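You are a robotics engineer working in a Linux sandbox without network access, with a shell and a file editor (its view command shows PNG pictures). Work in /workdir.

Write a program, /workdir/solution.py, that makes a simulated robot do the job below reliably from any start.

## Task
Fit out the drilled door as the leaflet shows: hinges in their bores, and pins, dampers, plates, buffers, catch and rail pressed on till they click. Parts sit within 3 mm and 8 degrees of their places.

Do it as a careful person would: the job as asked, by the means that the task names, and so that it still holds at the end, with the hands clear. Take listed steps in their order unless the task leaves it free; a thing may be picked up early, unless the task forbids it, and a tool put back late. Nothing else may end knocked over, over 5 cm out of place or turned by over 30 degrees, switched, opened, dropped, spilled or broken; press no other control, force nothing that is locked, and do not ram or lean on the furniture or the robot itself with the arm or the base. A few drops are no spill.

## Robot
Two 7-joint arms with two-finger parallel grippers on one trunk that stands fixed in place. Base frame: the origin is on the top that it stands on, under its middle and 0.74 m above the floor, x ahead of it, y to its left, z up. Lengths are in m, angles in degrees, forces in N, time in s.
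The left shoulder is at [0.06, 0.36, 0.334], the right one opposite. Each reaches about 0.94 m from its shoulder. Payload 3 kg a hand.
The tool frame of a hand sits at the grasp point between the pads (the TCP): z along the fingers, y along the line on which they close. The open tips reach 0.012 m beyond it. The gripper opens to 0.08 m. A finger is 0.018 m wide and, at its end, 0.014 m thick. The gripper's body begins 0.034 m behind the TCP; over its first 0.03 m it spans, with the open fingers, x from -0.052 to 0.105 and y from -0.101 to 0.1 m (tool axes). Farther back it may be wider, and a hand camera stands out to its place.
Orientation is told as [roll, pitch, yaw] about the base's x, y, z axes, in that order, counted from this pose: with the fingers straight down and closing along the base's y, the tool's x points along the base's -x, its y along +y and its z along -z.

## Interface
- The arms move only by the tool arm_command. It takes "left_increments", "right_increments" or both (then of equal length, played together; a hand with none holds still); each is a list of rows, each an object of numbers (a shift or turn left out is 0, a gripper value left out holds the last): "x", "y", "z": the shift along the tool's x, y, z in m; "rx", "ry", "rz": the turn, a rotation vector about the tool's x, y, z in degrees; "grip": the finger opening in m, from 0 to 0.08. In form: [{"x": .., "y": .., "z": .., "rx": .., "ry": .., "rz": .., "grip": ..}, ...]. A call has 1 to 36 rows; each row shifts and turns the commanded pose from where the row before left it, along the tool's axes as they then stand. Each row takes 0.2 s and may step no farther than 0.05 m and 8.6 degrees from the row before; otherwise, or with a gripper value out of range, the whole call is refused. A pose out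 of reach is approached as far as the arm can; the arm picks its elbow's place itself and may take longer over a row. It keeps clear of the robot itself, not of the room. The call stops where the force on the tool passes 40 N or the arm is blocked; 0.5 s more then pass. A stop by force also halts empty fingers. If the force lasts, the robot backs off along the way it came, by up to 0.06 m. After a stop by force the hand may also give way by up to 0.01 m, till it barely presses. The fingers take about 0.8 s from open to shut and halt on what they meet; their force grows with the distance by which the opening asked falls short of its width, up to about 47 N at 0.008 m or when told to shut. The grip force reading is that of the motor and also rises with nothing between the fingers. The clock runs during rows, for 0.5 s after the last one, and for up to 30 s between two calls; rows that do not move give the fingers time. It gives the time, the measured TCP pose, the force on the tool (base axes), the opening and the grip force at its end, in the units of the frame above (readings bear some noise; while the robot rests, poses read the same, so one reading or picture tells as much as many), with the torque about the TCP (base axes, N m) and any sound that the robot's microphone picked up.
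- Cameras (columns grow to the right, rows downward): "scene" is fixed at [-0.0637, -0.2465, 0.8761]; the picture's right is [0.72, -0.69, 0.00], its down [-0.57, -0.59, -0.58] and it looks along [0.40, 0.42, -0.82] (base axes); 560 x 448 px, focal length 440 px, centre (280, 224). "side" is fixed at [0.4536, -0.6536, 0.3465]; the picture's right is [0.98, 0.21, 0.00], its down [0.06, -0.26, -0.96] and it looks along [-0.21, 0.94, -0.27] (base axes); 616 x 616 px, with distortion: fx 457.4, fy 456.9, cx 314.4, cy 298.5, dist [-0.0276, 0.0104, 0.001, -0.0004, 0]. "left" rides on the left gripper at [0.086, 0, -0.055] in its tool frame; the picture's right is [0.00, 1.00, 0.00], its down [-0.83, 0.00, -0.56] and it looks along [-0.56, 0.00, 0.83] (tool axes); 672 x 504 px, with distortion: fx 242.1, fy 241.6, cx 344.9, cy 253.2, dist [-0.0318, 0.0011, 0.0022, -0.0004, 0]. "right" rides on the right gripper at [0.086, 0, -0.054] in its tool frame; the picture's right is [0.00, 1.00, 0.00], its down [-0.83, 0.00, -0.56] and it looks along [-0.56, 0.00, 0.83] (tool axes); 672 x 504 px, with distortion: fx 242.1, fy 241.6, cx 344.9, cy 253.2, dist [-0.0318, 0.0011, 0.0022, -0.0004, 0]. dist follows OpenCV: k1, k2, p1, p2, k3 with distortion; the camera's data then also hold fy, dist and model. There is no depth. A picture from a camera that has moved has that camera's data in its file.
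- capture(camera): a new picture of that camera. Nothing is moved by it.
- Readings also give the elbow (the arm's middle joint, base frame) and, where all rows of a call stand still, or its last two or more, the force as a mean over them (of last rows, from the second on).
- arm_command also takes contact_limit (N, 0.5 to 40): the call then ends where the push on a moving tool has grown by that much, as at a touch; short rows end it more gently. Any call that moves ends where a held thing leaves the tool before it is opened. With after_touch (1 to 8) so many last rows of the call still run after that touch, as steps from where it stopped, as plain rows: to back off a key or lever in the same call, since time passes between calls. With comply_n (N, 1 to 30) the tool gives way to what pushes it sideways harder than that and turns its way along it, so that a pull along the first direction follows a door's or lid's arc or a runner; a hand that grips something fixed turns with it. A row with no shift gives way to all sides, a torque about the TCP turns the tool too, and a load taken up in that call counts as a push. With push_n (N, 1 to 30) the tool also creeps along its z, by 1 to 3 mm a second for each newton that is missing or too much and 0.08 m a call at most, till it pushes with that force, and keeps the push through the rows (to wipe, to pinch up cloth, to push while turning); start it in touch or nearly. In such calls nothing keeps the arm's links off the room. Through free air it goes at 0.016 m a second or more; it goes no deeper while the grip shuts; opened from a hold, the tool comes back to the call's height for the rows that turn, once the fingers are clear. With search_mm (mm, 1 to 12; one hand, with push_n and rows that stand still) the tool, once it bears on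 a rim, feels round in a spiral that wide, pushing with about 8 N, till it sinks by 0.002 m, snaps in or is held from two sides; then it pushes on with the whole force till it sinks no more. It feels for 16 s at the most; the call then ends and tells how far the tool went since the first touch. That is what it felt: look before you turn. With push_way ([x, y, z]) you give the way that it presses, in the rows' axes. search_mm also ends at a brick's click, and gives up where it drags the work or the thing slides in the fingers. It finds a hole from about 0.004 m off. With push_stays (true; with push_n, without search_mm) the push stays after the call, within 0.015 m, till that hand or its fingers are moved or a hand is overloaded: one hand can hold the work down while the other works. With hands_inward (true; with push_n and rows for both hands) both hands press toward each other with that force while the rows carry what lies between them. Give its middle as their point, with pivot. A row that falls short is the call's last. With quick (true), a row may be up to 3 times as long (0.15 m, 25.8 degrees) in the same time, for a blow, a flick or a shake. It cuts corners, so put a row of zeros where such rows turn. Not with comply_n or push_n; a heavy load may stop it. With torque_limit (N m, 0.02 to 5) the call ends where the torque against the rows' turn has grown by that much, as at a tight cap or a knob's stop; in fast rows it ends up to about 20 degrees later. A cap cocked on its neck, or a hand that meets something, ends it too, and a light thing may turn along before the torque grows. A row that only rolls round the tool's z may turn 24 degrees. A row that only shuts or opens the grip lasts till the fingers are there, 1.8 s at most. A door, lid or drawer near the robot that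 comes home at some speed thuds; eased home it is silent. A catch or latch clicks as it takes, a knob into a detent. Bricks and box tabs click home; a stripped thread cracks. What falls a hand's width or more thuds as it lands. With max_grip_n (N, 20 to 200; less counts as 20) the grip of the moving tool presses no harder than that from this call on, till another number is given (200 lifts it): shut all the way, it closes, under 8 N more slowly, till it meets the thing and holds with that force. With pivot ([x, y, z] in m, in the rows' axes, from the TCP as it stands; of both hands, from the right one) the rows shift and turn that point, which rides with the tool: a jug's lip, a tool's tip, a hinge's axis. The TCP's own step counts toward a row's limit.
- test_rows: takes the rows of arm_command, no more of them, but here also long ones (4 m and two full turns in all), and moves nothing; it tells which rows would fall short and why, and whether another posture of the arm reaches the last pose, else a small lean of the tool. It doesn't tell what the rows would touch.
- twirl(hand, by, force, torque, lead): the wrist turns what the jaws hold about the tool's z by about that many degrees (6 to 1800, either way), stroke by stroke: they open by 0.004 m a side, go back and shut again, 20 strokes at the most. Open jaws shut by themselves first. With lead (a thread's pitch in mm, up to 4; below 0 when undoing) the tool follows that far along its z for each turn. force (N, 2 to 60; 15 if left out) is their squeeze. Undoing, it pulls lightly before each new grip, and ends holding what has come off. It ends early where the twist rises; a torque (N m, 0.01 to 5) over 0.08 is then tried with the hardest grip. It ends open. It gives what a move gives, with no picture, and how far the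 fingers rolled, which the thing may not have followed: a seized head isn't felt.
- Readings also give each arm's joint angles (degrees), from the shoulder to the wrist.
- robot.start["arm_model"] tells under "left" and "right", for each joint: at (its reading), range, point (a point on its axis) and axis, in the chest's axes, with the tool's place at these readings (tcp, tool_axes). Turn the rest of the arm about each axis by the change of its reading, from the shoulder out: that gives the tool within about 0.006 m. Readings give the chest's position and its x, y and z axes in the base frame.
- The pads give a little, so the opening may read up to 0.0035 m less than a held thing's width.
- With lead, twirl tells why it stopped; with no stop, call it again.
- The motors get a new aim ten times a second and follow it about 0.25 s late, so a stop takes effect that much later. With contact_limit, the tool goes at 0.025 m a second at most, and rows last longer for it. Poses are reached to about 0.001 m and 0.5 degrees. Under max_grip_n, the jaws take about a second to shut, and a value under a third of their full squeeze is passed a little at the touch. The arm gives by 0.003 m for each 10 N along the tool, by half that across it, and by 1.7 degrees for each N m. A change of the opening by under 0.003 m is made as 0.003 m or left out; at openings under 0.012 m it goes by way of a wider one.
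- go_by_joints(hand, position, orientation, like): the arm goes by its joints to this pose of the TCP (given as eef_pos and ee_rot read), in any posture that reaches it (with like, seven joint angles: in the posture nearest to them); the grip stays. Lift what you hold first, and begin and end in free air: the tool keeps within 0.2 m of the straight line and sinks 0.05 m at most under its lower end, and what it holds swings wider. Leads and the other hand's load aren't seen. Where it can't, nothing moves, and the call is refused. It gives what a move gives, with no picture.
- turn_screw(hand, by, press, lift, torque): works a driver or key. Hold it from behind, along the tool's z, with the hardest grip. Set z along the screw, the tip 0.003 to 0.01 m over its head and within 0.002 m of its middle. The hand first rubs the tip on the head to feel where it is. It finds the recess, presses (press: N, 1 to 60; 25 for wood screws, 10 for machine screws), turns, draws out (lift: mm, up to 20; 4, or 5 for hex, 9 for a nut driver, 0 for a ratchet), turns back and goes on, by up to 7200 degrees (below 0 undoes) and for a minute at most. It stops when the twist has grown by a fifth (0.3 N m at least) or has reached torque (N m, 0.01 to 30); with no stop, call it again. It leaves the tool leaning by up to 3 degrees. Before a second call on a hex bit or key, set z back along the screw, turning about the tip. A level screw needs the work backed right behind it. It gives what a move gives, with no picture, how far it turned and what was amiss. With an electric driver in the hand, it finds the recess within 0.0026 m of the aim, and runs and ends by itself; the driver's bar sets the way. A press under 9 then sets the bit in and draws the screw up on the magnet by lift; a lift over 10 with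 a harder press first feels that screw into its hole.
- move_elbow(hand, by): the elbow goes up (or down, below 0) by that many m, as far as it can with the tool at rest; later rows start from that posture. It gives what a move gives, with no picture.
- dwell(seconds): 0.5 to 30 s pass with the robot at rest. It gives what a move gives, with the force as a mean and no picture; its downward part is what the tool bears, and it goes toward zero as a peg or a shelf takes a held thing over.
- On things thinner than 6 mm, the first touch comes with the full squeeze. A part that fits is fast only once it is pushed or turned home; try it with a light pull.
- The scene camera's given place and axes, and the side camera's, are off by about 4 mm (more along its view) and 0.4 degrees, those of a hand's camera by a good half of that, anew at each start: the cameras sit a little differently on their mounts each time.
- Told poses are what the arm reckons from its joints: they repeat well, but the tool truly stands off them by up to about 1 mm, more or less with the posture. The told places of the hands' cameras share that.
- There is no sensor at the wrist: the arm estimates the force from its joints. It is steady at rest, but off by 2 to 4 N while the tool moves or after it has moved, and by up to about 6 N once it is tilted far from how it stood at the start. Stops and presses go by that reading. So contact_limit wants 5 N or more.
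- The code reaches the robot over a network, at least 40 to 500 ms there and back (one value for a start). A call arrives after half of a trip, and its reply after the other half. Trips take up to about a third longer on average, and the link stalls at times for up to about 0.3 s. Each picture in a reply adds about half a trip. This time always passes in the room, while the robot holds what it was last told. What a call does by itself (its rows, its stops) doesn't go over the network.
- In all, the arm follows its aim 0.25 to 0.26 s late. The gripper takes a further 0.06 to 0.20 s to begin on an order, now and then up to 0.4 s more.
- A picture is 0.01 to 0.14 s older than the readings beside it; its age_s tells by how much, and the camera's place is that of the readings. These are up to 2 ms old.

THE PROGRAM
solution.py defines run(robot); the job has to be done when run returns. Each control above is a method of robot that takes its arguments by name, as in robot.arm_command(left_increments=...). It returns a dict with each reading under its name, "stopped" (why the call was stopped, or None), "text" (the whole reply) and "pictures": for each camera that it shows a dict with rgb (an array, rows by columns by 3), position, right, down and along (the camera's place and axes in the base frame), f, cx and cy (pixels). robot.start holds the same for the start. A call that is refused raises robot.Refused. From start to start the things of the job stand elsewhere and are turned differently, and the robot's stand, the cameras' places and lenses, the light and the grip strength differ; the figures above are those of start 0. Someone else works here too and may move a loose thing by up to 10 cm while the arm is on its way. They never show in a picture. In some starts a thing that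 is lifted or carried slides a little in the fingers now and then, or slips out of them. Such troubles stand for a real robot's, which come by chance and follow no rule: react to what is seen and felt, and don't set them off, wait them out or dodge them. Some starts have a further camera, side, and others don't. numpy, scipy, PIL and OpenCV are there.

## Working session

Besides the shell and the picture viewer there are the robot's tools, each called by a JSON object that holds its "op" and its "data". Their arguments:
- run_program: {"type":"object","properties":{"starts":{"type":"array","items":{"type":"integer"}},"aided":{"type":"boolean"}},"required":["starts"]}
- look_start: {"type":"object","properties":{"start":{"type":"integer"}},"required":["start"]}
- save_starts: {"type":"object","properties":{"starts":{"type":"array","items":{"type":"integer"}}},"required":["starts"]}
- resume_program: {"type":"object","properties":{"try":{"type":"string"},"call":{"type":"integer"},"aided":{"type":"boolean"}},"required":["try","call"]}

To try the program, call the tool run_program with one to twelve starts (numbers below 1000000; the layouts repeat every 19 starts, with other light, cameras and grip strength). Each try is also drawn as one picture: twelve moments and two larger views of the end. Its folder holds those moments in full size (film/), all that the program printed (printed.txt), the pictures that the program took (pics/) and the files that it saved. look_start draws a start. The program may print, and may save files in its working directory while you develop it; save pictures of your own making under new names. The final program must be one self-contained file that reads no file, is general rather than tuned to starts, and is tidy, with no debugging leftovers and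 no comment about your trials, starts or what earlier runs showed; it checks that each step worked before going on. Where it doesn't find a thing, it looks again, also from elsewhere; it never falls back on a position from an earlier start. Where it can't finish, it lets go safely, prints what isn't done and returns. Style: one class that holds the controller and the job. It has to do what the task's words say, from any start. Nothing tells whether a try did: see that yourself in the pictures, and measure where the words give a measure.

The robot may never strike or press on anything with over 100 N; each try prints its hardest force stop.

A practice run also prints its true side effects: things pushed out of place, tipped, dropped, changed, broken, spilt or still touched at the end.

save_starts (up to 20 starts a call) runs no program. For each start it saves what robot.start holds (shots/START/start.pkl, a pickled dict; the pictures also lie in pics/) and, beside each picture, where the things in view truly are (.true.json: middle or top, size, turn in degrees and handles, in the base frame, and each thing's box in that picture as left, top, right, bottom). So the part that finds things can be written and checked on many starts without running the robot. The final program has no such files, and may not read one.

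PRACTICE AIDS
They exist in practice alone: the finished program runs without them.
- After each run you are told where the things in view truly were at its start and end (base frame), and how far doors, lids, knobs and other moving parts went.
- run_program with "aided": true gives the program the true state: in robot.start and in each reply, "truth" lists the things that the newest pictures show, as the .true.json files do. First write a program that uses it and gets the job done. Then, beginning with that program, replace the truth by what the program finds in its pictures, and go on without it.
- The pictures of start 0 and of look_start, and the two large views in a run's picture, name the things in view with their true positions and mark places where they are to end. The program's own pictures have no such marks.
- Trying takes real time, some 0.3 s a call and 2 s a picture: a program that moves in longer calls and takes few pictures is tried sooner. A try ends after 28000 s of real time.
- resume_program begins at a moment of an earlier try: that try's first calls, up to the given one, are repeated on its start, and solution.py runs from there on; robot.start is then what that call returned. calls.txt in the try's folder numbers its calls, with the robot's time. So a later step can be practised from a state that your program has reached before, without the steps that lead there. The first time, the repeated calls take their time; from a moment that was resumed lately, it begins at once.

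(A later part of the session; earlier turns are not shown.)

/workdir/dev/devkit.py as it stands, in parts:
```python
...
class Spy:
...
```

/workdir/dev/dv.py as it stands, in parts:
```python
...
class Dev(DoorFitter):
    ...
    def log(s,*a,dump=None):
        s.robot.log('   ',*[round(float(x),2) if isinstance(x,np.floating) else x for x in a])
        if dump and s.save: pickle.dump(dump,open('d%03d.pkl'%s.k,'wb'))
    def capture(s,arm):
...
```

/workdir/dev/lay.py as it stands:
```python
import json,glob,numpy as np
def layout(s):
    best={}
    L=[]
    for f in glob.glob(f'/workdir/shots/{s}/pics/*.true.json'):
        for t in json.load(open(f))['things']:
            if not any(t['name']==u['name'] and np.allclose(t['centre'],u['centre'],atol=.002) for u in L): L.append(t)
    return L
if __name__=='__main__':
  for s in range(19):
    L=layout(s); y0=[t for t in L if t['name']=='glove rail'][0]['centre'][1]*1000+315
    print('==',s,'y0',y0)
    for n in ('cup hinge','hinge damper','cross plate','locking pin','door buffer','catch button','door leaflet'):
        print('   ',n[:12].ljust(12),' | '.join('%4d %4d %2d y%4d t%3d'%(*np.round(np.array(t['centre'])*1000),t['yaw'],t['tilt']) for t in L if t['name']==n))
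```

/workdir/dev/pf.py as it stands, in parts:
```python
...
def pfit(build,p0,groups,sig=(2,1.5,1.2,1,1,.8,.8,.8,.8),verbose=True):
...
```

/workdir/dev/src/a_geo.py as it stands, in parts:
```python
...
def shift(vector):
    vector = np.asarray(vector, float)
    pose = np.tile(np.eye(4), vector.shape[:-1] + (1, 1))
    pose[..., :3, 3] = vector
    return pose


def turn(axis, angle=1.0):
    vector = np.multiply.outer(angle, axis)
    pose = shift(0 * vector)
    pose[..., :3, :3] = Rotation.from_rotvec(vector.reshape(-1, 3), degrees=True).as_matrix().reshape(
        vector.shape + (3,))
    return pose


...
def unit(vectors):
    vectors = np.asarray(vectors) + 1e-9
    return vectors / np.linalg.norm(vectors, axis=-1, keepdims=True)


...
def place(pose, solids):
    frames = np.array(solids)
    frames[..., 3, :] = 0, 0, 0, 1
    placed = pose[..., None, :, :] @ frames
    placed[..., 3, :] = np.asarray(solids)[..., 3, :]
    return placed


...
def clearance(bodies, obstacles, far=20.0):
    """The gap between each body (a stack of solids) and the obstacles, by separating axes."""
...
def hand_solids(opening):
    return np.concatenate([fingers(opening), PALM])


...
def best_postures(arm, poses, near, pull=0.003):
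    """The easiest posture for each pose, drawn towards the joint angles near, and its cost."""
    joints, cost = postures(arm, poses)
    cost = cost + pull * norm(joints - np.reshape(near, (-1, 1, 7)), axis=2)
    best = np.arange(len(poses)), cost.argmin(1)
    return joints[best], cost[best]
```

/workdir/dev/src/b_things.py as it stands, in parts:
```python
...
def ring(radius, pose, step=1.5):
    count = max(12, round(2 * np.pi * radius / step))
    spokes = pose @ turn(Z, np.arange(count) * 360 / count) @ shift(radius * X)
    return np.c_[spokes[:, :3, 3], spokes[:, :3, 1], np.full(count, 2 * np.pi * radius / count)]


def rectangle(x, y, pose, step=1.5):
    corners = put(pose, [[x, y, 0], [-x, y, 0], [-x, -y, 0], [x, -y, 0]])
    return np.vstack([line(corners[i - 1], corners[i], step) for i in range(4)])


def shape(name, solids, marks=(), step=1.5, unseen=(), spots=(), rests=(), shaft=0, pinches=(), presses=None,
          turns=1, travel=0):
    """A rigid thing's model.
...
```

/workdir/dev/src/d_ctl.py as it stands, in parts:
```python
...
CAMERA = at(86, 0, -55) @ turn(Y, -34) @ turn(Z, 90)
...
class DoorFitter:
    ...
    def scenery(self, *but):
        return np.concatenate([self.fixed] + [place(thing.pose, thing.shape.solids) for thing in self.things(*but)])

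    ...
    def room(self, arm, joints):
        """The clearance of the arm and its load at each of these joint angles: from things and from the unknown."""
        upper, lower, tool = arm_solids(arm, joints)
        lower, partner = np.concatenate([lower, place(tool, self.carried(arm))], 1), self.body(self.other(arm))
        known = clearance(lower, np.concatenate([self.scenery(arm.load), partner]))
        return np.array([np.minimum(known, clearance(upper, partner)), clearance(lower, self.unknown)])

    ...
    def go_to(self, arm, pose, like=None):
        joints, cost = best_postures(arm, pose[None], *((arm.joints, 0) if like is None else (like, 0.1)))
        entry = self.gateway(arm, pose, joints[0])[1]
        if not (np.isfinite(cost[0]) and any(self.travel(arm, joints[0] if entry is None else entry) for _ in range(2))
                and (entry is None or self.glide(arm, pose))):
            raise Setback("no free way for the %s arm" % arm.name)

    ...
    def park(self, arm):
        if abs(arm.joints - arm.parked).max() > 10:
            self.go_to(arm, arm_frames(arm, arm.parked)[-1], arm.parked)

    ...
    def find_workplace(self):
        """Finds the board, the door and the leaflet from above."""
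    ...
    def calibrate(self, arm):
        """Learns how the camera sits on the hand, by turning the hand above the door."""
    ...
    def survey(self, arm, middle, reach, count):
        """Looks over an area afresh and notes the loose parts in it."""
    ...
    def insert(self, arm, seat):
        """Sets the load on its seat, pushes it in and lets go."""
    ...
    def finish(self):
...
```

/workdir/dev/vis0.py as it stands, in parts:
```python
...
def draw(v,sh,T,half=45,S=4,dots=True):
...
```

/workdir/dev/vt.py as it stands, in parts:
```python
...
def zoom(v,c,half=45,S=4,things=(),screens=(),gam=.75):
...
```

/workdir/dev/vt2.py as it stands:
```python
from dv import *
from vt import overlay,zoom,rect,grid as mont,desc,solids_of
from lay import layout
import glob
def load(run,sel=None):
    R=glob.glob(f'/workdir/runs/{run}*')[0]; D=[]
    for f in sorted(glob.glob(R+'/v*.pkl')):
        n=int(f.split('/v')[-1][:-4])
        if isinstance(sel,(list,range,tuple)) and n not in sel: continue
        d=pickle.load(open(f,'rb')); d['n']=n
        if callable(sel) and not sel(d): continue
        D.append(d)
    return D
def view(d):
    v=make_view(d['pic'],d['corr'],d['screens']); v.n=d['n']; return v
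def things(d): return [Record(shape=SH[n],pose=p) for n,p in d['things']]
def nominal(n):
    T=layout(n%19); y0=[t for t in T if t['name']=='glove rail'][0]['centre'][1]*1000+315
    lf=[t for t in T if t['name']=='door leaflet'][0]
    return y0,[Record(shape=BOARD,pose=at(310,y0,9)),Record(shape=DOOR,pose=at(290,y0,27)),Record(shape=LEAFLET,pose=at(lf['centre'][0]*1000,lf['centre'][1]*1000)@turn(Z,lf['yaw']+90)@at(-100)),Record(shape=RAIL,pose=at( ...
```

```bash
cd /workdir/dev; cat pf.py t8.py t9.py | head -120; python3 - <<'E'
import json,glob
for s in (0,17):
    f=glob.glob(f'/workdir/shots/{s}/**/*scene*.true.json',recursive=True)
    for t in json.load(open(f[0])) if isinstance(json.load(open(f[0])),list) else json.load(open(f[0]))['things']:
        if 'plate' in t['name'] or 'damper' in t['name']: print(s,{k:v for k,v in t.items() if k not in('box',)})
E
```

```text
"""joint fit of shape parameters and per-group poses"""
from vt2 import *
def pfit(build,p0,groups,sig=(2,1.5,1.2,1,1,.8,.8,.8,.8),verbose=True):
    p=np.array(list(p0.values()),float); names=list(p0); n=len(p)
    for sigma in sig:
        f=build(**dict(zip(names,p))); H=np.eye(n)*.5; g=np.zeros(n)
        for G in groups:
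            G['pose'],m,vis=fit(f,G['pose'],G['views'],G.get('screens',()),(2,2,2,2,2,2),(sigma,sigma))
            pose=G['pose']; R=[];W=[];O=[]
            for v in G['views']:
                P,px,N,L=(a[0] for a in outline(f,pose[None],v,G.get('screens',()))); k=L>0
                if not k.any(): continue
                off,tr=nearest_edges(v,px[k],N[k],sigma)
                slope=10*((project(v,P[k]+np.eye(3)[:,None]/10)-px[k])*N[k]).sum(2).T
                cols=[]
                for i in range(n):
                    q=p.copy(); q[i]+=1e-3
                    P2=outline(build(**dict(zip(names,q))),pose[None],v,())[0][0]
                    cols.append(((P2[k]-P[k])*slope).sum(1)*1e3 if len(P2)==len(P) else np.zeros(k.sum()))
                R.append(np.c_[slope,np.radians(np.cross(P[k]-put(pose,f.middle),slope)),np.array(cols).T]); W.append(tr); O.append(off)
            R,W,O=np.vstack(R),np.concatenate(W),np.concatenate(O)
            M=R.T@(R*W[:,None]); b=R.T@(W*O); A=np.linalg.inv(M[:6,:6]+np.eye(6)*.2)
            H+=M[6:,6:]-M[6:,:6]@A@M[:6,6:]; g+=b[6:]-M[6:,:6]@A@b[:6]; G['m']=m/vis
        p+=np.linalg.solve(H,g)
    print({k:round(float(x),2) for k,x in zip(names,p)},'sd',np.sqrt(np.diag(np.linalg.inv(H))).round(2).tolist()); print([round(G['m'],2) for G in groups])
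    return build(**dict(zip(names,p)))
from pf import *
def build(z0,z1,hl,x1,hy,hz,hr,sx,sy,ix,iy):
    return shape("plate",[box(-sx,sx,-sy,sy,0,24),box(sx,x1,-hl,hl,z0,z1)],[rectangle(ix,iy,at(z=z)) for z in(0,24)]+[ring(hr,at(sx,y,hz)@turn(Y,90)) for y in(hy,-hy)])
G=[]
for run,sels in (('014_start4',[[164,165,166,167],[171],[172],[174,175,176,177],[181],[182],[211]]),('014_start11',[[127],[128],[133],[136],[160],[158],[123,124,125,126]])):
  for sel in sels:
    D=load(run,sel); d=D[-1]; V=[view(x) for x in D]; v=V[-1]
    t=min((t for t in d['truth'] if t['name']=='cross plate'),key=lambda t:norm(np.array(t['centre'])*1000-v.pose[:3,3]))
    T=shift(np.array(t['centre'])*1000)@turn(Z,t['yaw']+90)@(turn(Y,180) if t['tilt']>170 else np.eye(4))@shift(-PLATE.middle)
    T=fit(PLATE,T,V,(),(3,3,3,3,3,3),(4,3,2,2))[0]
    G.append(dict(pose=T,views=V))
f=pfit(build,dict(z0=6.1,z1=22.1,hl=26.1,x1=11.76,hy=18.5,hz=14,hr=3,sx=8.76,sy=10.76,ix=6.16,iy=8.16),G)
mont([zoom(g['views'][-1],put(g['pose'],f.middle),32,6,[(f,g['pose'])]) for g in G],5)
from vt2 import *
run=sys.argv[1]; name=sys.argv[2]; sel=eval(sys.argv[3]); half=int(sys.argv[4]) if len(sys.argv)>4 else 26
f=SH[name]; ims=[]
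for d in load(run,sel):
    v=view(d); tr=[np.array(t['centre'])*1000 for t in d['truth'] or () if NAMES.get(t['name']) is f]
    mine=[p for n,p in d['things'] if n==name]
    axis=lambda c:norm(c-v.pose[:3,3])-0.8*(c-v.pose[:3,3])@v.pose[:3,2]
    p=d['load'][1] if d['load'] and d['load'][0]==name else min(mine,key=lambda p:axis(put(p,f.middle)),default=None)
    c=put(p,f.middle) if p is not None else min(tr,key=axis)
    im=zoom(v,c,half,320/2/half,[(f,p)] if p is not None and len(sys.argv)<6 else [])
    cv2.putText(im,'%d %s'%(d['n'],d['tag'][-18:]),(3,14),0,.5,(0,255,255)); ims.append(im)
mont(ims,5)
0 {'name': 'hinge damper', 'centre': [0.451, 0.583, 0.018], 'size': [0.022, 0.031, 0.022], 'yaw': -39.0, 'tilt': 23, 'foot_top_z': [0.0, 0.035]}
0 {'name': 'cross plate', 'centre': [0.236, 0.44, 0.021], 'size': [0.052, 0.021, 0.024], 'yaw': -90.0, 'tilt': 0, 'foot_top_z': [0.009, 0.033]}
0 {'name': 'hinge damper', 'centre': [0.433, 0.322, 0.02], 'size': [0.022, 0.031, 0.022], 'yaw': 163.0, 'tilt': 0, 'foot_top_z': [0.009, 0.031]}
0 {'name': 'cross plate', 'centre': [0.13, 0.549, 0.01], 'size': [0.052, 0.021, 0.024], 'yaw': 106.0, 'tilt': 90, 'foot_top_z': [0.0, 0.021]}
17 {'name': 'hinge damper', 'centre': [0.298, 0.519, 0.011], 'size': [0.022, 0.031, 0.022], 'yaw': -164.0, 'tilt': 0, 'foot_top_z': [0.0, 0.022]}
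17 {'name': 'cross plate', 'centre': [0.236, 0.34, 0.021], 'size': [0.052, 0.021, 0.024], 'yaw': -90.0, 'tilt': 0, 'foot_top_z': [0.009, 0.033]}
17 {'name': 'hinge damper', 'centre': [0.219, 0.501, 0.011], 'size': [0.022, 0.031, 0.022], 'yaw': -151.0, 'tilt': 90, 'foot_top_z': [-0.002, 0.025]}
17 {'name': 'cross plate', 'centre': [0.147, 0.486, 0.01], 'size': [0.052, 0.021, 0.024], 'yaw': 32.0, 'tilt': 90, 'foot_top_z': [0.0, 0.021]}
```

```bash
cd /workdir/dev; cat > closeup.py <<'E'
from dv import *
import traceback
def main(robot):
  try:
    c=Dev(Spy(robot)); c.find_workplace(); arm=c.arms[0]; c.calibrate(arm); c.park(c.arms[1])
    c.survey(arm,np.array([230,480,0.]),(150,150),3)
    T=[t for t in robot.start['truth'] if t['name'] in('cross plate','hinge damper')]+[t for t in c.robot.truth if t['name'] in('cross plate','hinge damper')]
    seen=[]
    for t in T:
        p=np.array(t['centre'])*1000
        if any(norm(p-s)<10 for s in seen) or (t['name']!='cross plate' and t['tilt']<60): continue
        seen.append(p); c.log('PART',t)
        dirs=[]
        for k in range(6 if t['name']=='cross plate' else 3):
            n=3000; draw=c.random.uniform
            tools=turn(Z,draw(-180,180,n))@DOWN@turn(Y,draw(-45,45,n))@turn(X,draw(-10,10,n))
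            bearing=unit(np.c_[draw(-.3,.3,n),draw(-.8,.1,n),np.ones(n)])
            dist=draw(55,100,n)
            tools=shift(p)@tools@shift(-put(CAMERA,bearing*dist[:,None]))
            ok=clearance(place(tools,hand_solids(80)),c.scenery())>9; tools,dist=tools[ok],dist[ok]
            j,cost=best_postures(arm,tools,arm.joints,.005)
            d=unit((tools@CAMERA)[:,:3,3]-p)
            cost=cost+dist/12+sum(6*np.exp(5*(d@e-1)) for e in dirs)+(2*d[:,2] if t['tilt']<60 else 0)
            o=np.argsort(cost)[:40]; o=o[c.room(arm,j[o])[0]>8]
            for i in o[:4]:
                try: c.go_to(arm,tools[i],j[i])
                except Setback as e: c.log('no',e); continue
                dirs.append(d[i]); c.capture(arm); c.log('close',dist[i],d[i]); break
    c.finish()
  except Exception: traceback.print_exc(file=sys.stdout)
E
cat > /workdir/solution.py <<'E'
import sys; sys.path.insert(0,'/workdir/dev')
from closeup import main
def run(robot): main(robot)
E
python3 -c "import closeup"
```

```text
(no output)
```

{"op": "run_program", "data": {"starts": [0,17], "aided": true}}

```text
start 0: the program ran to its end; ended at 199 s after 103 calls; force stops 0; side effects: none; picture: runs/015_start0/film.png
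truly, at the start (base frame, m): cup hinge middle [0.205, 0.635, 0.016], turned 27.0 degrees; cup hinge middle [0.325, 0.445, 0.044], turned -90.0 degrees; hinge damper middle [0.451, 0.583, 0.018], turned -39.0 degrees; cross plate middle [0.236, 0.44, 0.021], turned -90.0 degrees; hinge damper middle [0.433, 0.322, 0.02], turned 163.0 degrees; cross plate middle [0.13, 0.549, 0.01], turned 106.0 degrees; locking pin middle [0.231, -0.09, 0.015], turned 60.0 degrees; locking pin middle [0.34, -0.014, 0.015], turned 76.0 degrees; locking pin middle [0.287, -0.045, 0.024], turned -90.0 degrees; locking pin middle [0.295, -0.093, 0.015], turned 136.0 degrees; door buffer middle [0.307, -0.149, 0.016], turned 79.0 degrees; door buffer middle [0.492, -0.085, 0.007], turned -121.0 degrees; catch button middle [0.271, -0.171, 0.02], turned -100.0 degrees; glove rail middle [0.31, -0.12, 0.04], turned 0.0 degrees; door leaflet middle [0.565, 0.195, 0.133], turned -90.0 degrees; green kit board middle [0.31, 0.195, 0.013], turned -90.0 degrees
truly, at the end (base frame, m): cup hinge middle [0.205, 0.635, 0.016], turned 27.0 degrees; cup hinge middle [0.325, 0.445, 0.044], turned -90.0 degrees; hinge damper middle [0.451, 0.583, 0.018], turned -39.0 degrees; cross plate middle [0.236, 0.44, 0.021], turned -90.0 degrees; hinge damper middle [0.433, 0.322, 0.02], turned 163.0 degrees; cross plate middle [0.13, 0.549, 0.01], turned 106.0 degrees; locking pin middle [0.231, -0.09, 0.015], turned 60.0 degrees; locking pin middle [0.34, -0.014, 0.015], turned 76.0 degrees; locking pin middle [0.287, -0.045, 0.024], turned -90.0 degrees; locking pin middle [0.295, -0.093, 0.015], turned 136.0 degrees; door buffer middle [0.307, -0.149, 0.016], turned 79.0 degrees; door buffer middle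 [0.492, -0.085, 0.007], turned -121.0 degrees; catch button middle [0.271, -0.171, 0.02], turned -100.0 degrees; glove rail middle [0.31, -0.12, 0.04], turned 0.0 degrees; chopstick middle [0.176, -0.57, 0.002], turned -90.0 degrees; chopstick middle [0.16, -0.57, 0.002], turned -90.0 degrees
Not fitted: hinge, hinge, pin, pin, pin, pin, damper, damper, plate, plate, buffer, buffer, catch, rail

start 17: the program ran to its end; ended at 287 s after 157 calls; force stops 0; side effects: none; picture: runs/015_start17/film.png
truly, at the start (base frame, m): cup hinge middle [0.52, 0.372, 0.035], turned -180.0 degrees; cup hinge middle [0.347, 0.378, 0.044], turned 91.0 degrees; hinge damper middle [0.298, 0.519, 0.011], turned -164.0 degrees; cross plate middle [0.236, 0.34, 0.021], turned -90.0 degrees; hinge damper middle [0.219, 0.501, 0.011], turned -151.0 degrees; cross plate middle [0.147, 0.486, 0.01], turned 32.0 degrees; locking pin middle [0.345, -0.109, 0.015], turned 117.0 degrees; locking pin middle [0.206, -0.178, 0.015], turned 38.0 degrees; locking pin middle [0.242, -0.18, 0.015], turned 105.0 degrees; locking pin middle [0.131, -0.189, 0.006], turned 32.0 degrees; door buffer middle [0.346, -0.314, 0.007], turned 165.0 degrees; door buffer middle [0.297, -0.318, 0.007], turned 31.0 degrees; catch button middle [0.231, -0.291, 0.011], turned -132.0 degrees; glove rail middle [0.31, -0.22, 0.04], turned 0.0 degrees; door leaflet middle [0.565, 0.095, 0.133], turned -90.0 degrees; green kit board middle [0.31, 0.095, 0.013], turned -90.0 degrees
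truly, at the end (base frame, m): cup hinge middle [0.52, 0.372, 0.035], turned -180.0 degrees; cup hinge middle [0.347, 0.378, 0.044], turned 91.0 degrees; hinge damper middle [0.298, 0.519, 0.011], turned -164.0 degrees; cross plate middle [0.236, 0.34, 0.021], turned -90.0 degrees; hinge damper middle [0.219, 0.501, 0.011], turned -151.0 degrees; cross plate middle [0.147, 0.486, 0.01], turned 32.0 degrees; locking pin middle [0.345, -0.109, 0.015], turned 117.0 degrees; locking pin middle [0.206, -0.178, 0.015], turned 38.0 degrees; locking pin middle [0.242, -0.18, 0.015], turned 105.0 degrees; locking pin middle [0.131, -0.189, 0.006], turned 32.0 degrees; door buffer middle [0.346, -0.314, 0.007], turned 165.0 degrees; door buffer middle [0.297, -0.318, 0.007], turned 31.0 degrees; catch button middle [0.231, -0.291, 0.011], turned -132.0 degrees; glove rail middle [0.31, -0.22, 0.04], turned 0.0 degrees; chopstick middle [0.176, -0.67, 0.002], turned -90.0 degrees; chopstick middle [0.16, -0.67, 0.002], turned -90.0 degrees
Not fitted: hinge, hinge, pin, pin, pin, pin, damper, damper, plate, plate, buffer, buffer, catch, rail
```

```bash
cd /workdir/dev; cat vt2.py | head -60; grep -E "PART|close |view.*main$|no " ../runs/015_start0/log.txt | cut -c1-110 | tail -32;  grep -E "PART|close |view.*main$|no " ../runs/015_start17/log.txt | cut -c1-110 | tail -36
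```

```text
from dv import *
from vt import overlay,zoom,rect,grid as mont,desc,solids_of
from lay import layout
import glob
def load(run,sel=None):
    R=glob.glob(f'/workdir/runs/{run}*')[0]; D=[]
    for f in sorted(glob.glob(R+'/v*.pkl')):
        n=int(f.split('/v')[-1][:-4])
        if isinstance(sel,(list,range,tuple)) and n not in sel: continue
        d=pickle.load(open(f,'rb')); d['n']=n
        if callable(sel) and not sel(d): continue
        D.append(d)
    return D
def view(d):
    v=make_view(d['pic'],d['corr'],d['screens']); v.n=d['n']; return v
def things(d): return [Record(shape=SH[n],pose=p) for n,p in d['things']]
def nominal(n):
    T=layout(n%19); y0=[t for t in T if t['name']=='glove rail'][0]['centre'][1]*1000+315
    lf=[t for t in T if t['name']=='door leaflet'][0]
    return y0,[Record(shape=BOARD,pose=at(310,y0,9)),Record(shape=DOOR,pose=at(290,y0,27)),Record(shape=LEAFLET,pose=at(lf['centre'][0]*1000,lf['centre'][1]*1000)@turn(Z,lf['yaw']+90)@at(-100)),Record(shape=RAIL,pose=at(310,y0-315,14)@turn(Z,90))]
    PART {'name': 'cross plate', 'centre': [0.236, 0.44, 0.021], 'size': [0.052, 0.021, 0.024], 'yaw': -90.0, 
    view 10 main
    close 56.42 [0.6 0.8 0.3]
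    view 11 main
    close 58.12 [0.8 0.1 0.6]
    view 12 main
    close 60.6 [-0.7  0.2  0.7]
    view 13 main
    close 55.63 [ 0.3 -0.4  0.9]
    view 14 main
    close 60.49 [-0.3  0.2  0.9]
    view 15 main
    close 79.95 [ 0.8 -0.5  0.4]
    PART {'name': 'cross plate', 'centre': [0.13, 0.549, 0.01], 'size': [0.052, 0.021, 0.024], 'yaw': 106.0, '
    view 16 main
    close 59.42 [0.3 0.6 0.7]
    view 17 main
    close 67.99 [-0.5  0.9  0.2]
    view 18 main
    close 57.17 [-0.6 -0.1  0.8]
    view 19 main
    close 58.2 [ 0.4 -0.3  0.8]
    view 20 main
    close 64.18 [0.4 0.9 0.3]
    view 21 main
    close 94.29 [0.9 0.2 0.3]
    close 86.61 [0.6 0.7 0.3]
    view 13 main
    close 72.88 [ 0.8 -0.5  0.4]
#- go_by_joints REFUSED it found no way there; nothing moved {'hand': 'left', 'position': [0.323, 0.33, 0.112]
#- go_by_joints REFUSED it found no way there; nothing moved {'hand': 'left', 'position': [0.323, 0.33, 0.112]
    no no free way for the left arm
#- go_by_joints REFUSED it found no way there; nothing moved {'hand': 'left', 'position': [0.306, 0.336, 0.107
#- go_by_joints REFUSED it found no way there; nothing moved {'hand': 'left', 'position': [0.306, 0.336, 0.107
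    no no free way for the left arm
    view 14 main
    close 72.28 [0.1 0.4 0.9]
    view 15 main
    close 87.9 [-0.2 -0.5  0.9]
    PART {'name': 'hinge damper', 'centre': [0.219, 0.501, 0.011], 'size': [0.022, 0.031, 0.022], 'yaw': -151.
    view 16 main
    close 56.29 [-0.1 -0.2  1. ]
    view 17 main
    close 57.45 [0.5 0.7 0.6]
    view 18 main
    close 68.82 [ 0.8 -0.4  0.4]
    PART {'name': 'cross plate', 'centre': [0.147, 0.486, 0.01], 'size': [0.052, 0.021, 0.024], 'yaw': 32.0, '
    view 19 main
    close 59.33 [-0.2 -0.1  1. ]
    view 20 main
    close 82.72 [0.4 0.8 0.4]
    view 21 main
    close 55.08 [ 0.4 -0.3  0.9]
    view 22 main
    close 84.91 [0.2 0.9 0.3]
#- go_by_joints REFUSED it found no way there; nothing moved {'hand': 'left', 'position': [0.233, 0.53, 0.103]
#- go_by_joints REFUSED it found no way there; nothing moved {'hand': 'left', 'position': [0.233, 0.53, 0.103]
    no no free way for the left arm
    view 23 main
    close 83.97 [0.7 0.7 0.2]
    view 24 main
    close 77.52 [-0.5  0.3  0.8]
```

```bash
cd /workdir/dev; cat > t13.py <<'E'
from vt2 import *
ims=[]
for run,sel,c in (('015_start0',range(10,16),[236,440,21]),('015_start0',range(16,22),[130,549,10])):
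    for d in load(run,sel):
        v=view(d); im=zoom(v,np.array(c,float),32,6,[]); cv2.putText(im,str(d['n']),(3,14),0,.5,(0,255,255)); ims.append(im)
mont(ims,4)
E
python3 t13.py; grep -n "def zoom" -A14 vt.py
```

```text
14:def zoom(v,c,half=45,S=4,things=(),screens=(),gam=.75):
15-    o=v.pose[:3,3]; a=c-o; dist=norm(a); a=a/dist
16-    r=unit(np.cross(a,Z)); d=np.cross(a,r)
17-    g=np.arange(-half,half,1/S); A,B=np.meshgrid(g,g)
18-    im=cv2.remap(np.ascontiguousarray(v.rgb[...,::-1]),project(v,c+A[...,None]*r+B[...,None]*d).astype('f4'),None,cv2.INTER_CUBIC)
19-    im=np.clip(255*(np.maximum(im,0)/255.)**gam,0,255).astype('u1')
20-    for f,p in things:
21-        P,_,_,L=outline(f,p[None],v,screens); P=P[L>0]-o; P=P*dist/(P@a)[:,None]
22-        for x,y in zip((P@r+half)*S,(P@d+half)*S): cv2.circle(im,(int(x*8),int(y*8)),7,(0,0,255),-1,cv2.LINE_AA,3)
23-    return im
24-def rect(v,T,x0,x1,y0,y1,S,grid=20):
25-    A,B=np.meshgrid(np.arange(x1,x0,-1/S),np.arange(y1,y0,-1/S),indexing='ij')
26-    im=cv2.remap(np.ascontiguousarray(v.rgb[...,::-1]),project(v,put(T,np.stack([A,B,0*A],-1))).astype('f4'),None,cv2.INTER_CUBIC).clip(0,255).astype('u1')
27-    if grid:
28-      for x in range(int(x0),int(x1),grid): cv2.line(im,(0,int((x1-x)*S)),(12,int((x1-x)*S)),(0,0,255)); cv2.putText(im,str(x),(14,int((x1-x)*S)+4),0,.35,(0,0,255))
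```

View /workdir/pics/a.png

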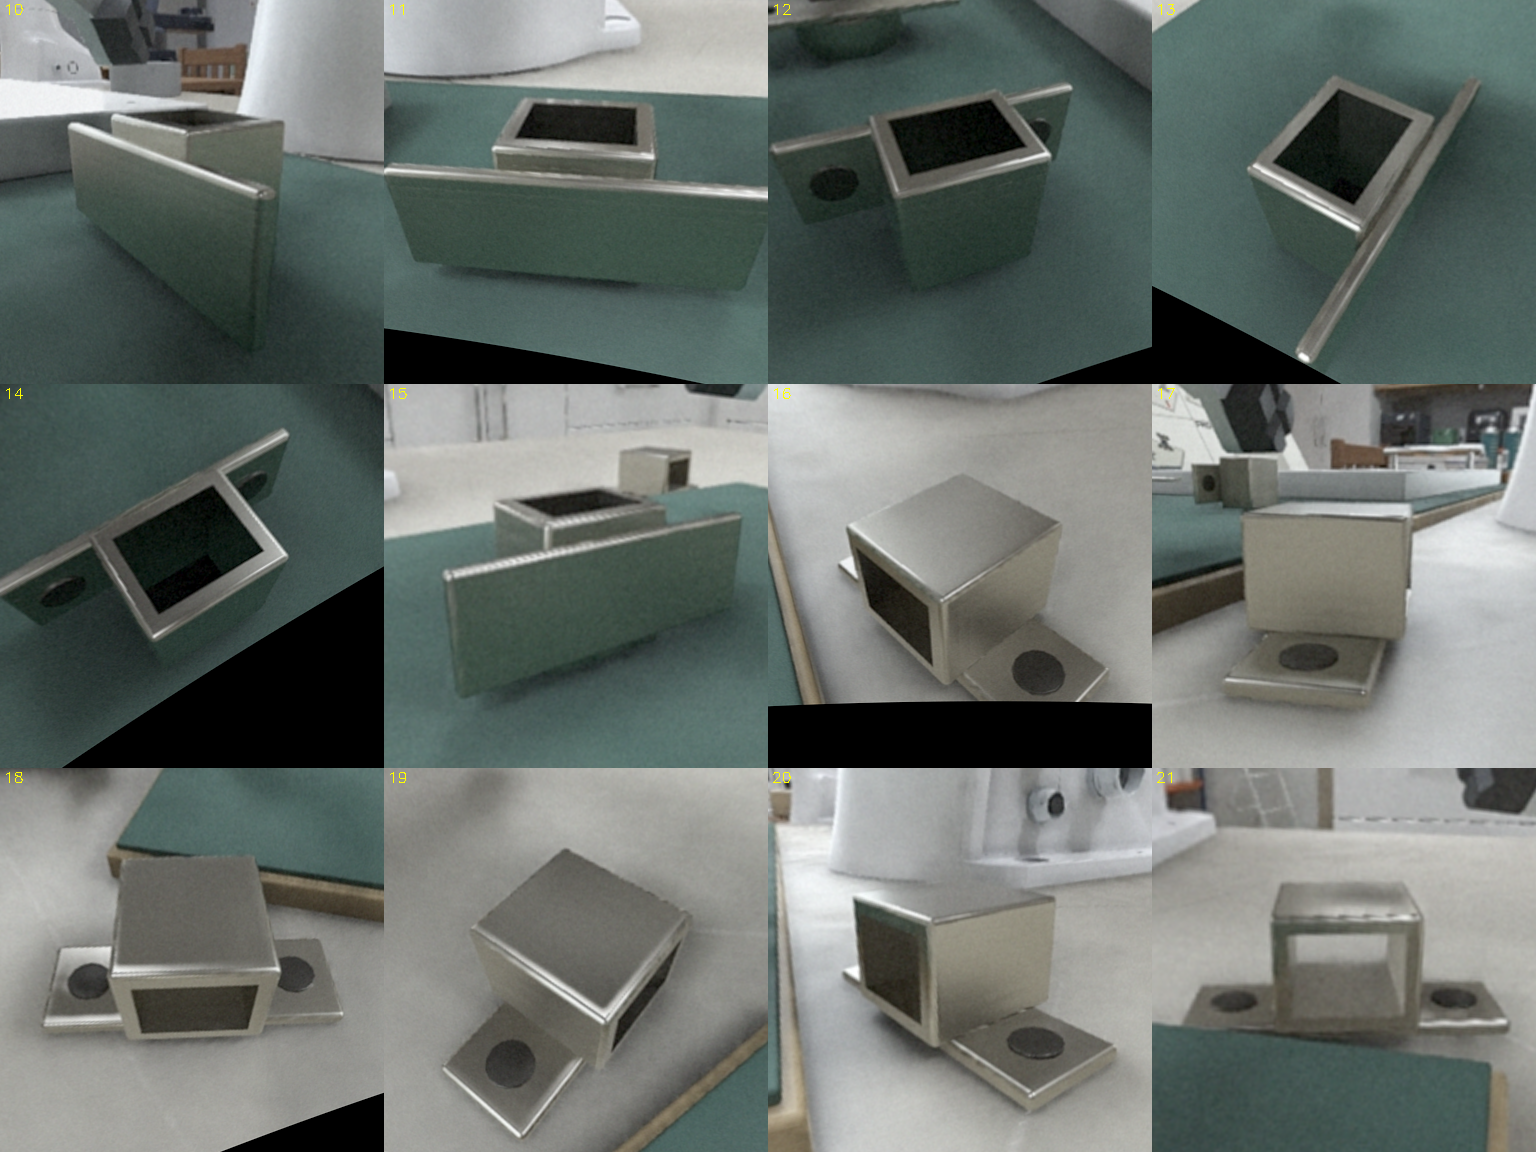

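```bash
cd /workdir/dev; cat > t14.py <<'E'
from pf import *
def build(z0,z1,hl,x1,hy,hz,hr,sx,sy,ix,iy,h,hx):
    return shape("plate",[box(-sx,sx,-sy,sy,0,h),box(sx,x1,-hl,hl,z0,z1)],[rectangle(ix,iy,at(z=z)) for z in(0,h)]+[ring(hr,at(sx-hx,y,hz)@turn(Y,90)) for y in(hy,-hy)])
p0=dict(z0=4.1,z1=20.1,hl=26.1,x1=11.76,hy=18.5,hz=12,hr=3.9,sx=8.76,sy=10.76,ix=6.16,iy=8.16,h=24.1,hx=.2)
f0=build(**p0); f0.rests=PLATE.rests
GG=[]
for run,sel,c,yaw,tl in (('015_start0',range(10,16),[236,440,21],0,0),('015_start0',range(16,22),[130,549,10],106,90),('015_start17',range(10,16),[236,340,21],0,0),('015_start17',range(19,25),[147,486,10],32,90)):
    V=[view(d) for d in load(run,sel)]
    R=[turn(Z,yaw)] if not tl else [turn(Z,yaw+90+a)@turn(Y,90) for a in (0,)]
    T=shift(c)@R[0]@shift(-f0.middle)
    G=[]
    for v in V:
        P,m,vis=fit(f0,T,[v],(),(2,2,2,2,2,2),(6,4,3,2,2))
        G.append(dict(pose=P,views=[v]))
    print(run,c,tl); f=pfit(build,p0,G,sig=(3,2.5,2,2,1.5,1.5,1.5))
    GG+= [(f,g) for g in G]
mont([zoom(g['views'][-1],put(g['pose'],f.middle),32,4,[(f,g['pose'])]) for f,g in GG],6)
E
python3 t14.py
```

```text
015_start0 [236, 440, 21] 0
{'z0': 3.65, 'z1': 20.16, 'hl': 25.67, 'x1': 11.82, 'hy': 18.82, 'hz': 11.16, 'hr': 4.04, 'sx': 8.72, 'sy': 10.83, 'ix': 6.15, 'iy': 8.29, 'h': 24.0, 'hx': -0.59} sd [0.09, 0.24, 0.29, 0.14, 1.41, 1.41, 1.41, 0.1, 0.12, 0.08, 0.1, 0.28, 1.41]
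[np.float64(0.67), np.float64(0.79), np.float64(0.68), np.float64(0.65), np.float64(0.42), np.float64(0.68)]
015_start0 [130, 549, 10] 90
{'z0': 3.77, 'z1': 20.21, 'hl': 25.92, 'x1': 11.93, 'hy': 18.62, 'hz': 11.8, 'hr': 3.97, 'sx': 8.83, 'sy': 10.75, 'ix': 6.47, 'iy': 8.17, 'h': 23.96, 'hx': 0.26} sd [0.07, 0.24, 0.31, 0.15, 0.23, 0.15, 0.05, 0.11, 0.13, 0.09, 0.11, 0.29, 0.05]
[np.float64(0.68), np.float64(0.69), np.float64(0.6), np.float64(0.74), np.float64(0.62), np.float64(0.67)]
015_start17 [236, 340, 21] 0
{'z0': 4.57, 'z1': 20.72, 'hl': 25.43, 'x1': 11.34, 'hy': 18.52, 'hz': 12.17, 'hr': 3.84, 'sx': 8.76, 'sy': 10.82, 'ix': 6.21, 'iy': 8.21, 'h': 24.58, 'hx': 0.28} sd [0.09, 0.22, 0.26, 0.12, 0.22, 0.22, 0.09, 0.09, 0.12, 0.07, 0.09, 0.26, 0.07]
[np.float64(0.63), np.float64(0.71), np.float64(0.69), np.float64(0.64), np.float64(0.71), np.float64(0.65)]
015_start17 [147, 486, 10] 90
{'z0': 4.46, 'z1': 20.34, 'hl': 25.91, 'x1': 11.91, 'hy': 18.76, 'hz': 11.95, 'hr': 3.88, 'sx': 8.72, 'sy': 10.85, 'ix': 6.36, 'iy': 8.48, 'h': 24.12, 'hx': 0.1} sd [0.07, 0.22, 0.28, 0.14, 0.2, 0.14, 0.06, 0.1, 0.12, 0.09, 0.1, 0.26, 0.07]
[np.float64(0.69), np.float64(0.57), np.float64(0.71), np.float64(0.61), np.float64(0.56), np.float64(0.6)]
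```

View /workdir/pics/a.png

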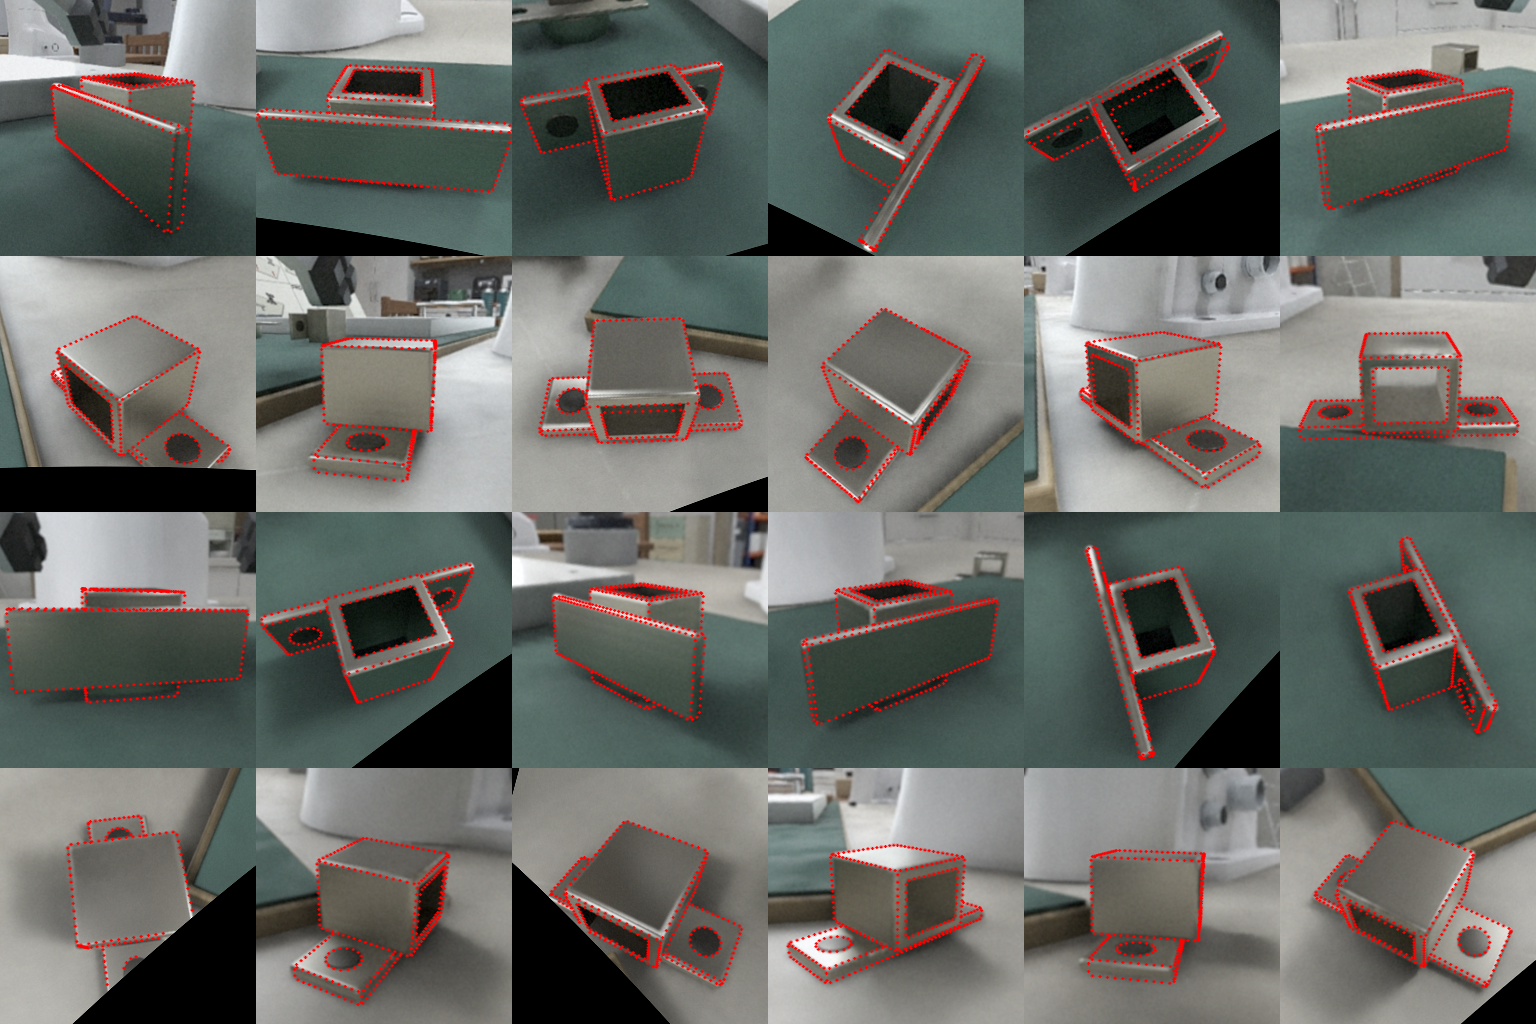

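```bash
cd /workdir; for R in 014_start11 014_start4; do echo $R; awk '/^#[0-9]/{n=$1;t=$2} /SEATED|PRESSED|pushed|searched|height/{print n,t,$0}' runs/$R/log.txt | sed 's/  */ /g' | awk '{printf "%s; ", $0} /SEATED|PRESSED/{print ""}' | cut -c1-200 | head -34; done; grep -h "TRUTH plate" runs/014_start4/log.txt | cut -c1-140
```

```text
014_start11
#100 t223 height 0.29 of 12; #100 t223 pushed 0.29 [ 0.7 -0.1] 0; #102 t226 SEATED hinge True; 
#139 t283 height 9.5 of 12; #140 t288 searched -2.12 [1.1 2.6]; #140 t288 pushed -2.12 [1.1 2.6] 0; #142 t290 SEATED hinge True; 
#224 t434 height 3.25 of 12; #225 t436 pushed -1.05 [-0.1 1.2] 1; #227 t440 SEATED pin True; 
#328 t617 height 6.75 of 12; #329 t620 pushed -2.02 [-0.3 -0. ] 1; #331 t623 SEATED pin True; 
#370 t681 height 12.15 of 12; #372 t688 searched 4.17 [-1.3 2.4]; #374 t692 pushed -0.6 [-1. 1.1] 0; #376 t694 SEATED pin False; 
#386 t704 PRESSED pin 1.96 1 False; 
#509 t993 height 7.97 of 12; #511 t997 pushed 4.25 [0.9 1.2] 0; #513 t1001 SEATED pin False; 
#525 t1015 PRESSED pin 1.38 1 False; 
#602 t1150 height 1.96 of 48; #603 t1152 pushed 0.56 [0.7 1.1] 1; #605 t1155 SEATED damper True; 
#637 t1212 height 1.29 of 48; #638 t1214 pushed -0.01 [-0.3 -0.2] 1; #640 t1217 SEATED damper True; 
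#676 t1269 height 1.72 of 26; #677 t1271 pushed -0.18 [ 1.5 -0.6] 1; #679 t1274 SEATED plate True; 
#721 t1338 height 22.95 of 26; #722 t1347 searched 2.3 [-0.4 -2.4]; #723 t1349 pushed 0.2 [ 0.5 -2.4] 1; #725 t1352 SEATED plate True; 
#833 t1522 height 0.39 of 9; #834 t1524 pushed -1.1 [-0.1 0.4] 1; #836 t1527 SEATED buffer True; 
#996 t1788 height 4.11 of 9; #998 t1792 pushed 1.8 [0.7 3.2] 0; #1000 t1795 SEATED buffer False; 
#1012 t1809 PRESSED buffer 3.42 0 False; 
#1021 t1822 PRESSED buffer 3.6 0 False; 
#1031 t1834 PRESSED buffer 3.7 0 False; 
#1040 t1847 PRESSED buffer 3.13 0 False; 
#1049 t1860 PRESSED buffer 3.53 0 False; 
#1058 t1872 PRESSED buffer 3.1 0 False; 
#1067 t1884 PRESSED buffer 3.41 0 False; 
#1078 t1899 PRESSED buffer 3.49 0 False; 
#1088 t1913 PRESSED buffer 3.54 0 False; 
#1098 t1926 PRESSED buffer 3.56 0 False; 
#1109 t1941 PRESSED buffer 3.61 0 False; 
#1119 t1954 PRESSED buffer 3.53 0 False; 
#1128 t1966 PRESSED buffer 3.53 0 False; 
#1139 t1982 PRESSED buffer 3.21 0 False; 
#1150 t1996 PRESSED buffer 3.66 0 False; 
014_start4
#101 t256 height 0.08 of 12; #101 t256 pushed 0.08 [1. 0.3] 0; #103 t258 SEATED hinge True; 
#131 t307 height -0.0 of 12; #131 t307 pushed -0.0 [0.6 0.2] 0; #133 t310 SEATED hinge True; 
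#333 t760 height 8.13 of 12; #334 t762 pushed -1.15 [ 0.2 -0.5] 1; #336 t766 SEATED pin True; 
#450 t999 height 7.96 of 12; #452 t1004 pushed 4.92 [2. 1.9] 0; #454 t1007 SEATED pin False; 
#465 t1023 PRESSED pin 4.7 0 False; 
#476 t1040 PRESSED pin 4.42 0 False; 
#484 t1053 PRESSED pin 0.67 1 False; 
#566 t1214 height 9.08 of 12; #569 t1221 pushed -0.23 [0.7 0.9] 1; #571 t1225 SEATED pin True; 
#737 t1573 height 5.32 of 12; #738 t1576 pushed -1.05 [0.4 0.8] 1; #740 t1579 SEATED pin True; 
#772 t1640 height 2.04 of 48; #773 t1642 pushed 0.46 [0.5 0.3] 1; #775 t1646 SEATED damper True; 
#801 t1696 height 2.24 of 48; #802 t1699 pushed 1.84 [ 0.4 -0. ] 0; #804 t1702 SEATED damper False; 
#814 t1722 PRESSED damper 1.08 1 False; 
#870 t1829 height 24.14 of 26; #871 t1832 searched 0.04 [-1. 0.4]; #872 t1835 pushed -0.34 [0.8 0.7] 0; #874 t1838 SEATED plate False; 
#886 t1858 PRESSED plate 0.55 0 False; 
#941 t1962 height 0.6 of 26; #942 t1964 pushed 0.09 [1.3 0. ] 0; #944 t1968 SEATED plate False; 
#955 t1988 PRESSED plate 0.58 0 False; 
#1039 t2148 height 2.09 of 9; #1040 t2150 pushed 0.29 [0.4 0.2] 1; #1042 t2154 SEATED buffer True; 
#1155 t2370 height 5.83 of 9; #1158 t2378 pushed -2.57 [-0.8 -0.4] 0; #1160 t2382 SEATED buffer False; 
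#1170 t2396 PRESSED buffer 0.44 1 False; 
    TRUTH plate [251. 319.  21.] yaw -18.0 tilt 0 mine-true [ 0.6 -0.7  0.2] my tilt 180 yaw -18
    TRUTH plate [392. 149. 110.] yaw 90.0 tilt 179 mine-true [-0.9 -0.3  0.1] my tilt 1 yaw -91
    TRUTH plate [390. 150.  71.] yaw 90.0 tilt 179 mine-true [-1.5 -0.6 -0. ] my tilt 0 yaw -90
    TRUTH plate [319. 426.  21.] yaw 159.0 tilt 0 mine-true [ 0.6 -1.3  0.9] my tilt 180 yaw -200
    TRUTH plate [389. -61. 112.] yaw 90.0 tilt 179 mine-true [-0.4  0.6  0. ] my tilt 1 yaw -90
    TRUTH plate [390. -60.  71.] yaw 90.0 tilt 178 mine-true [-1.7 -0.3 -0.2] my tilt 0 yaw -90
```

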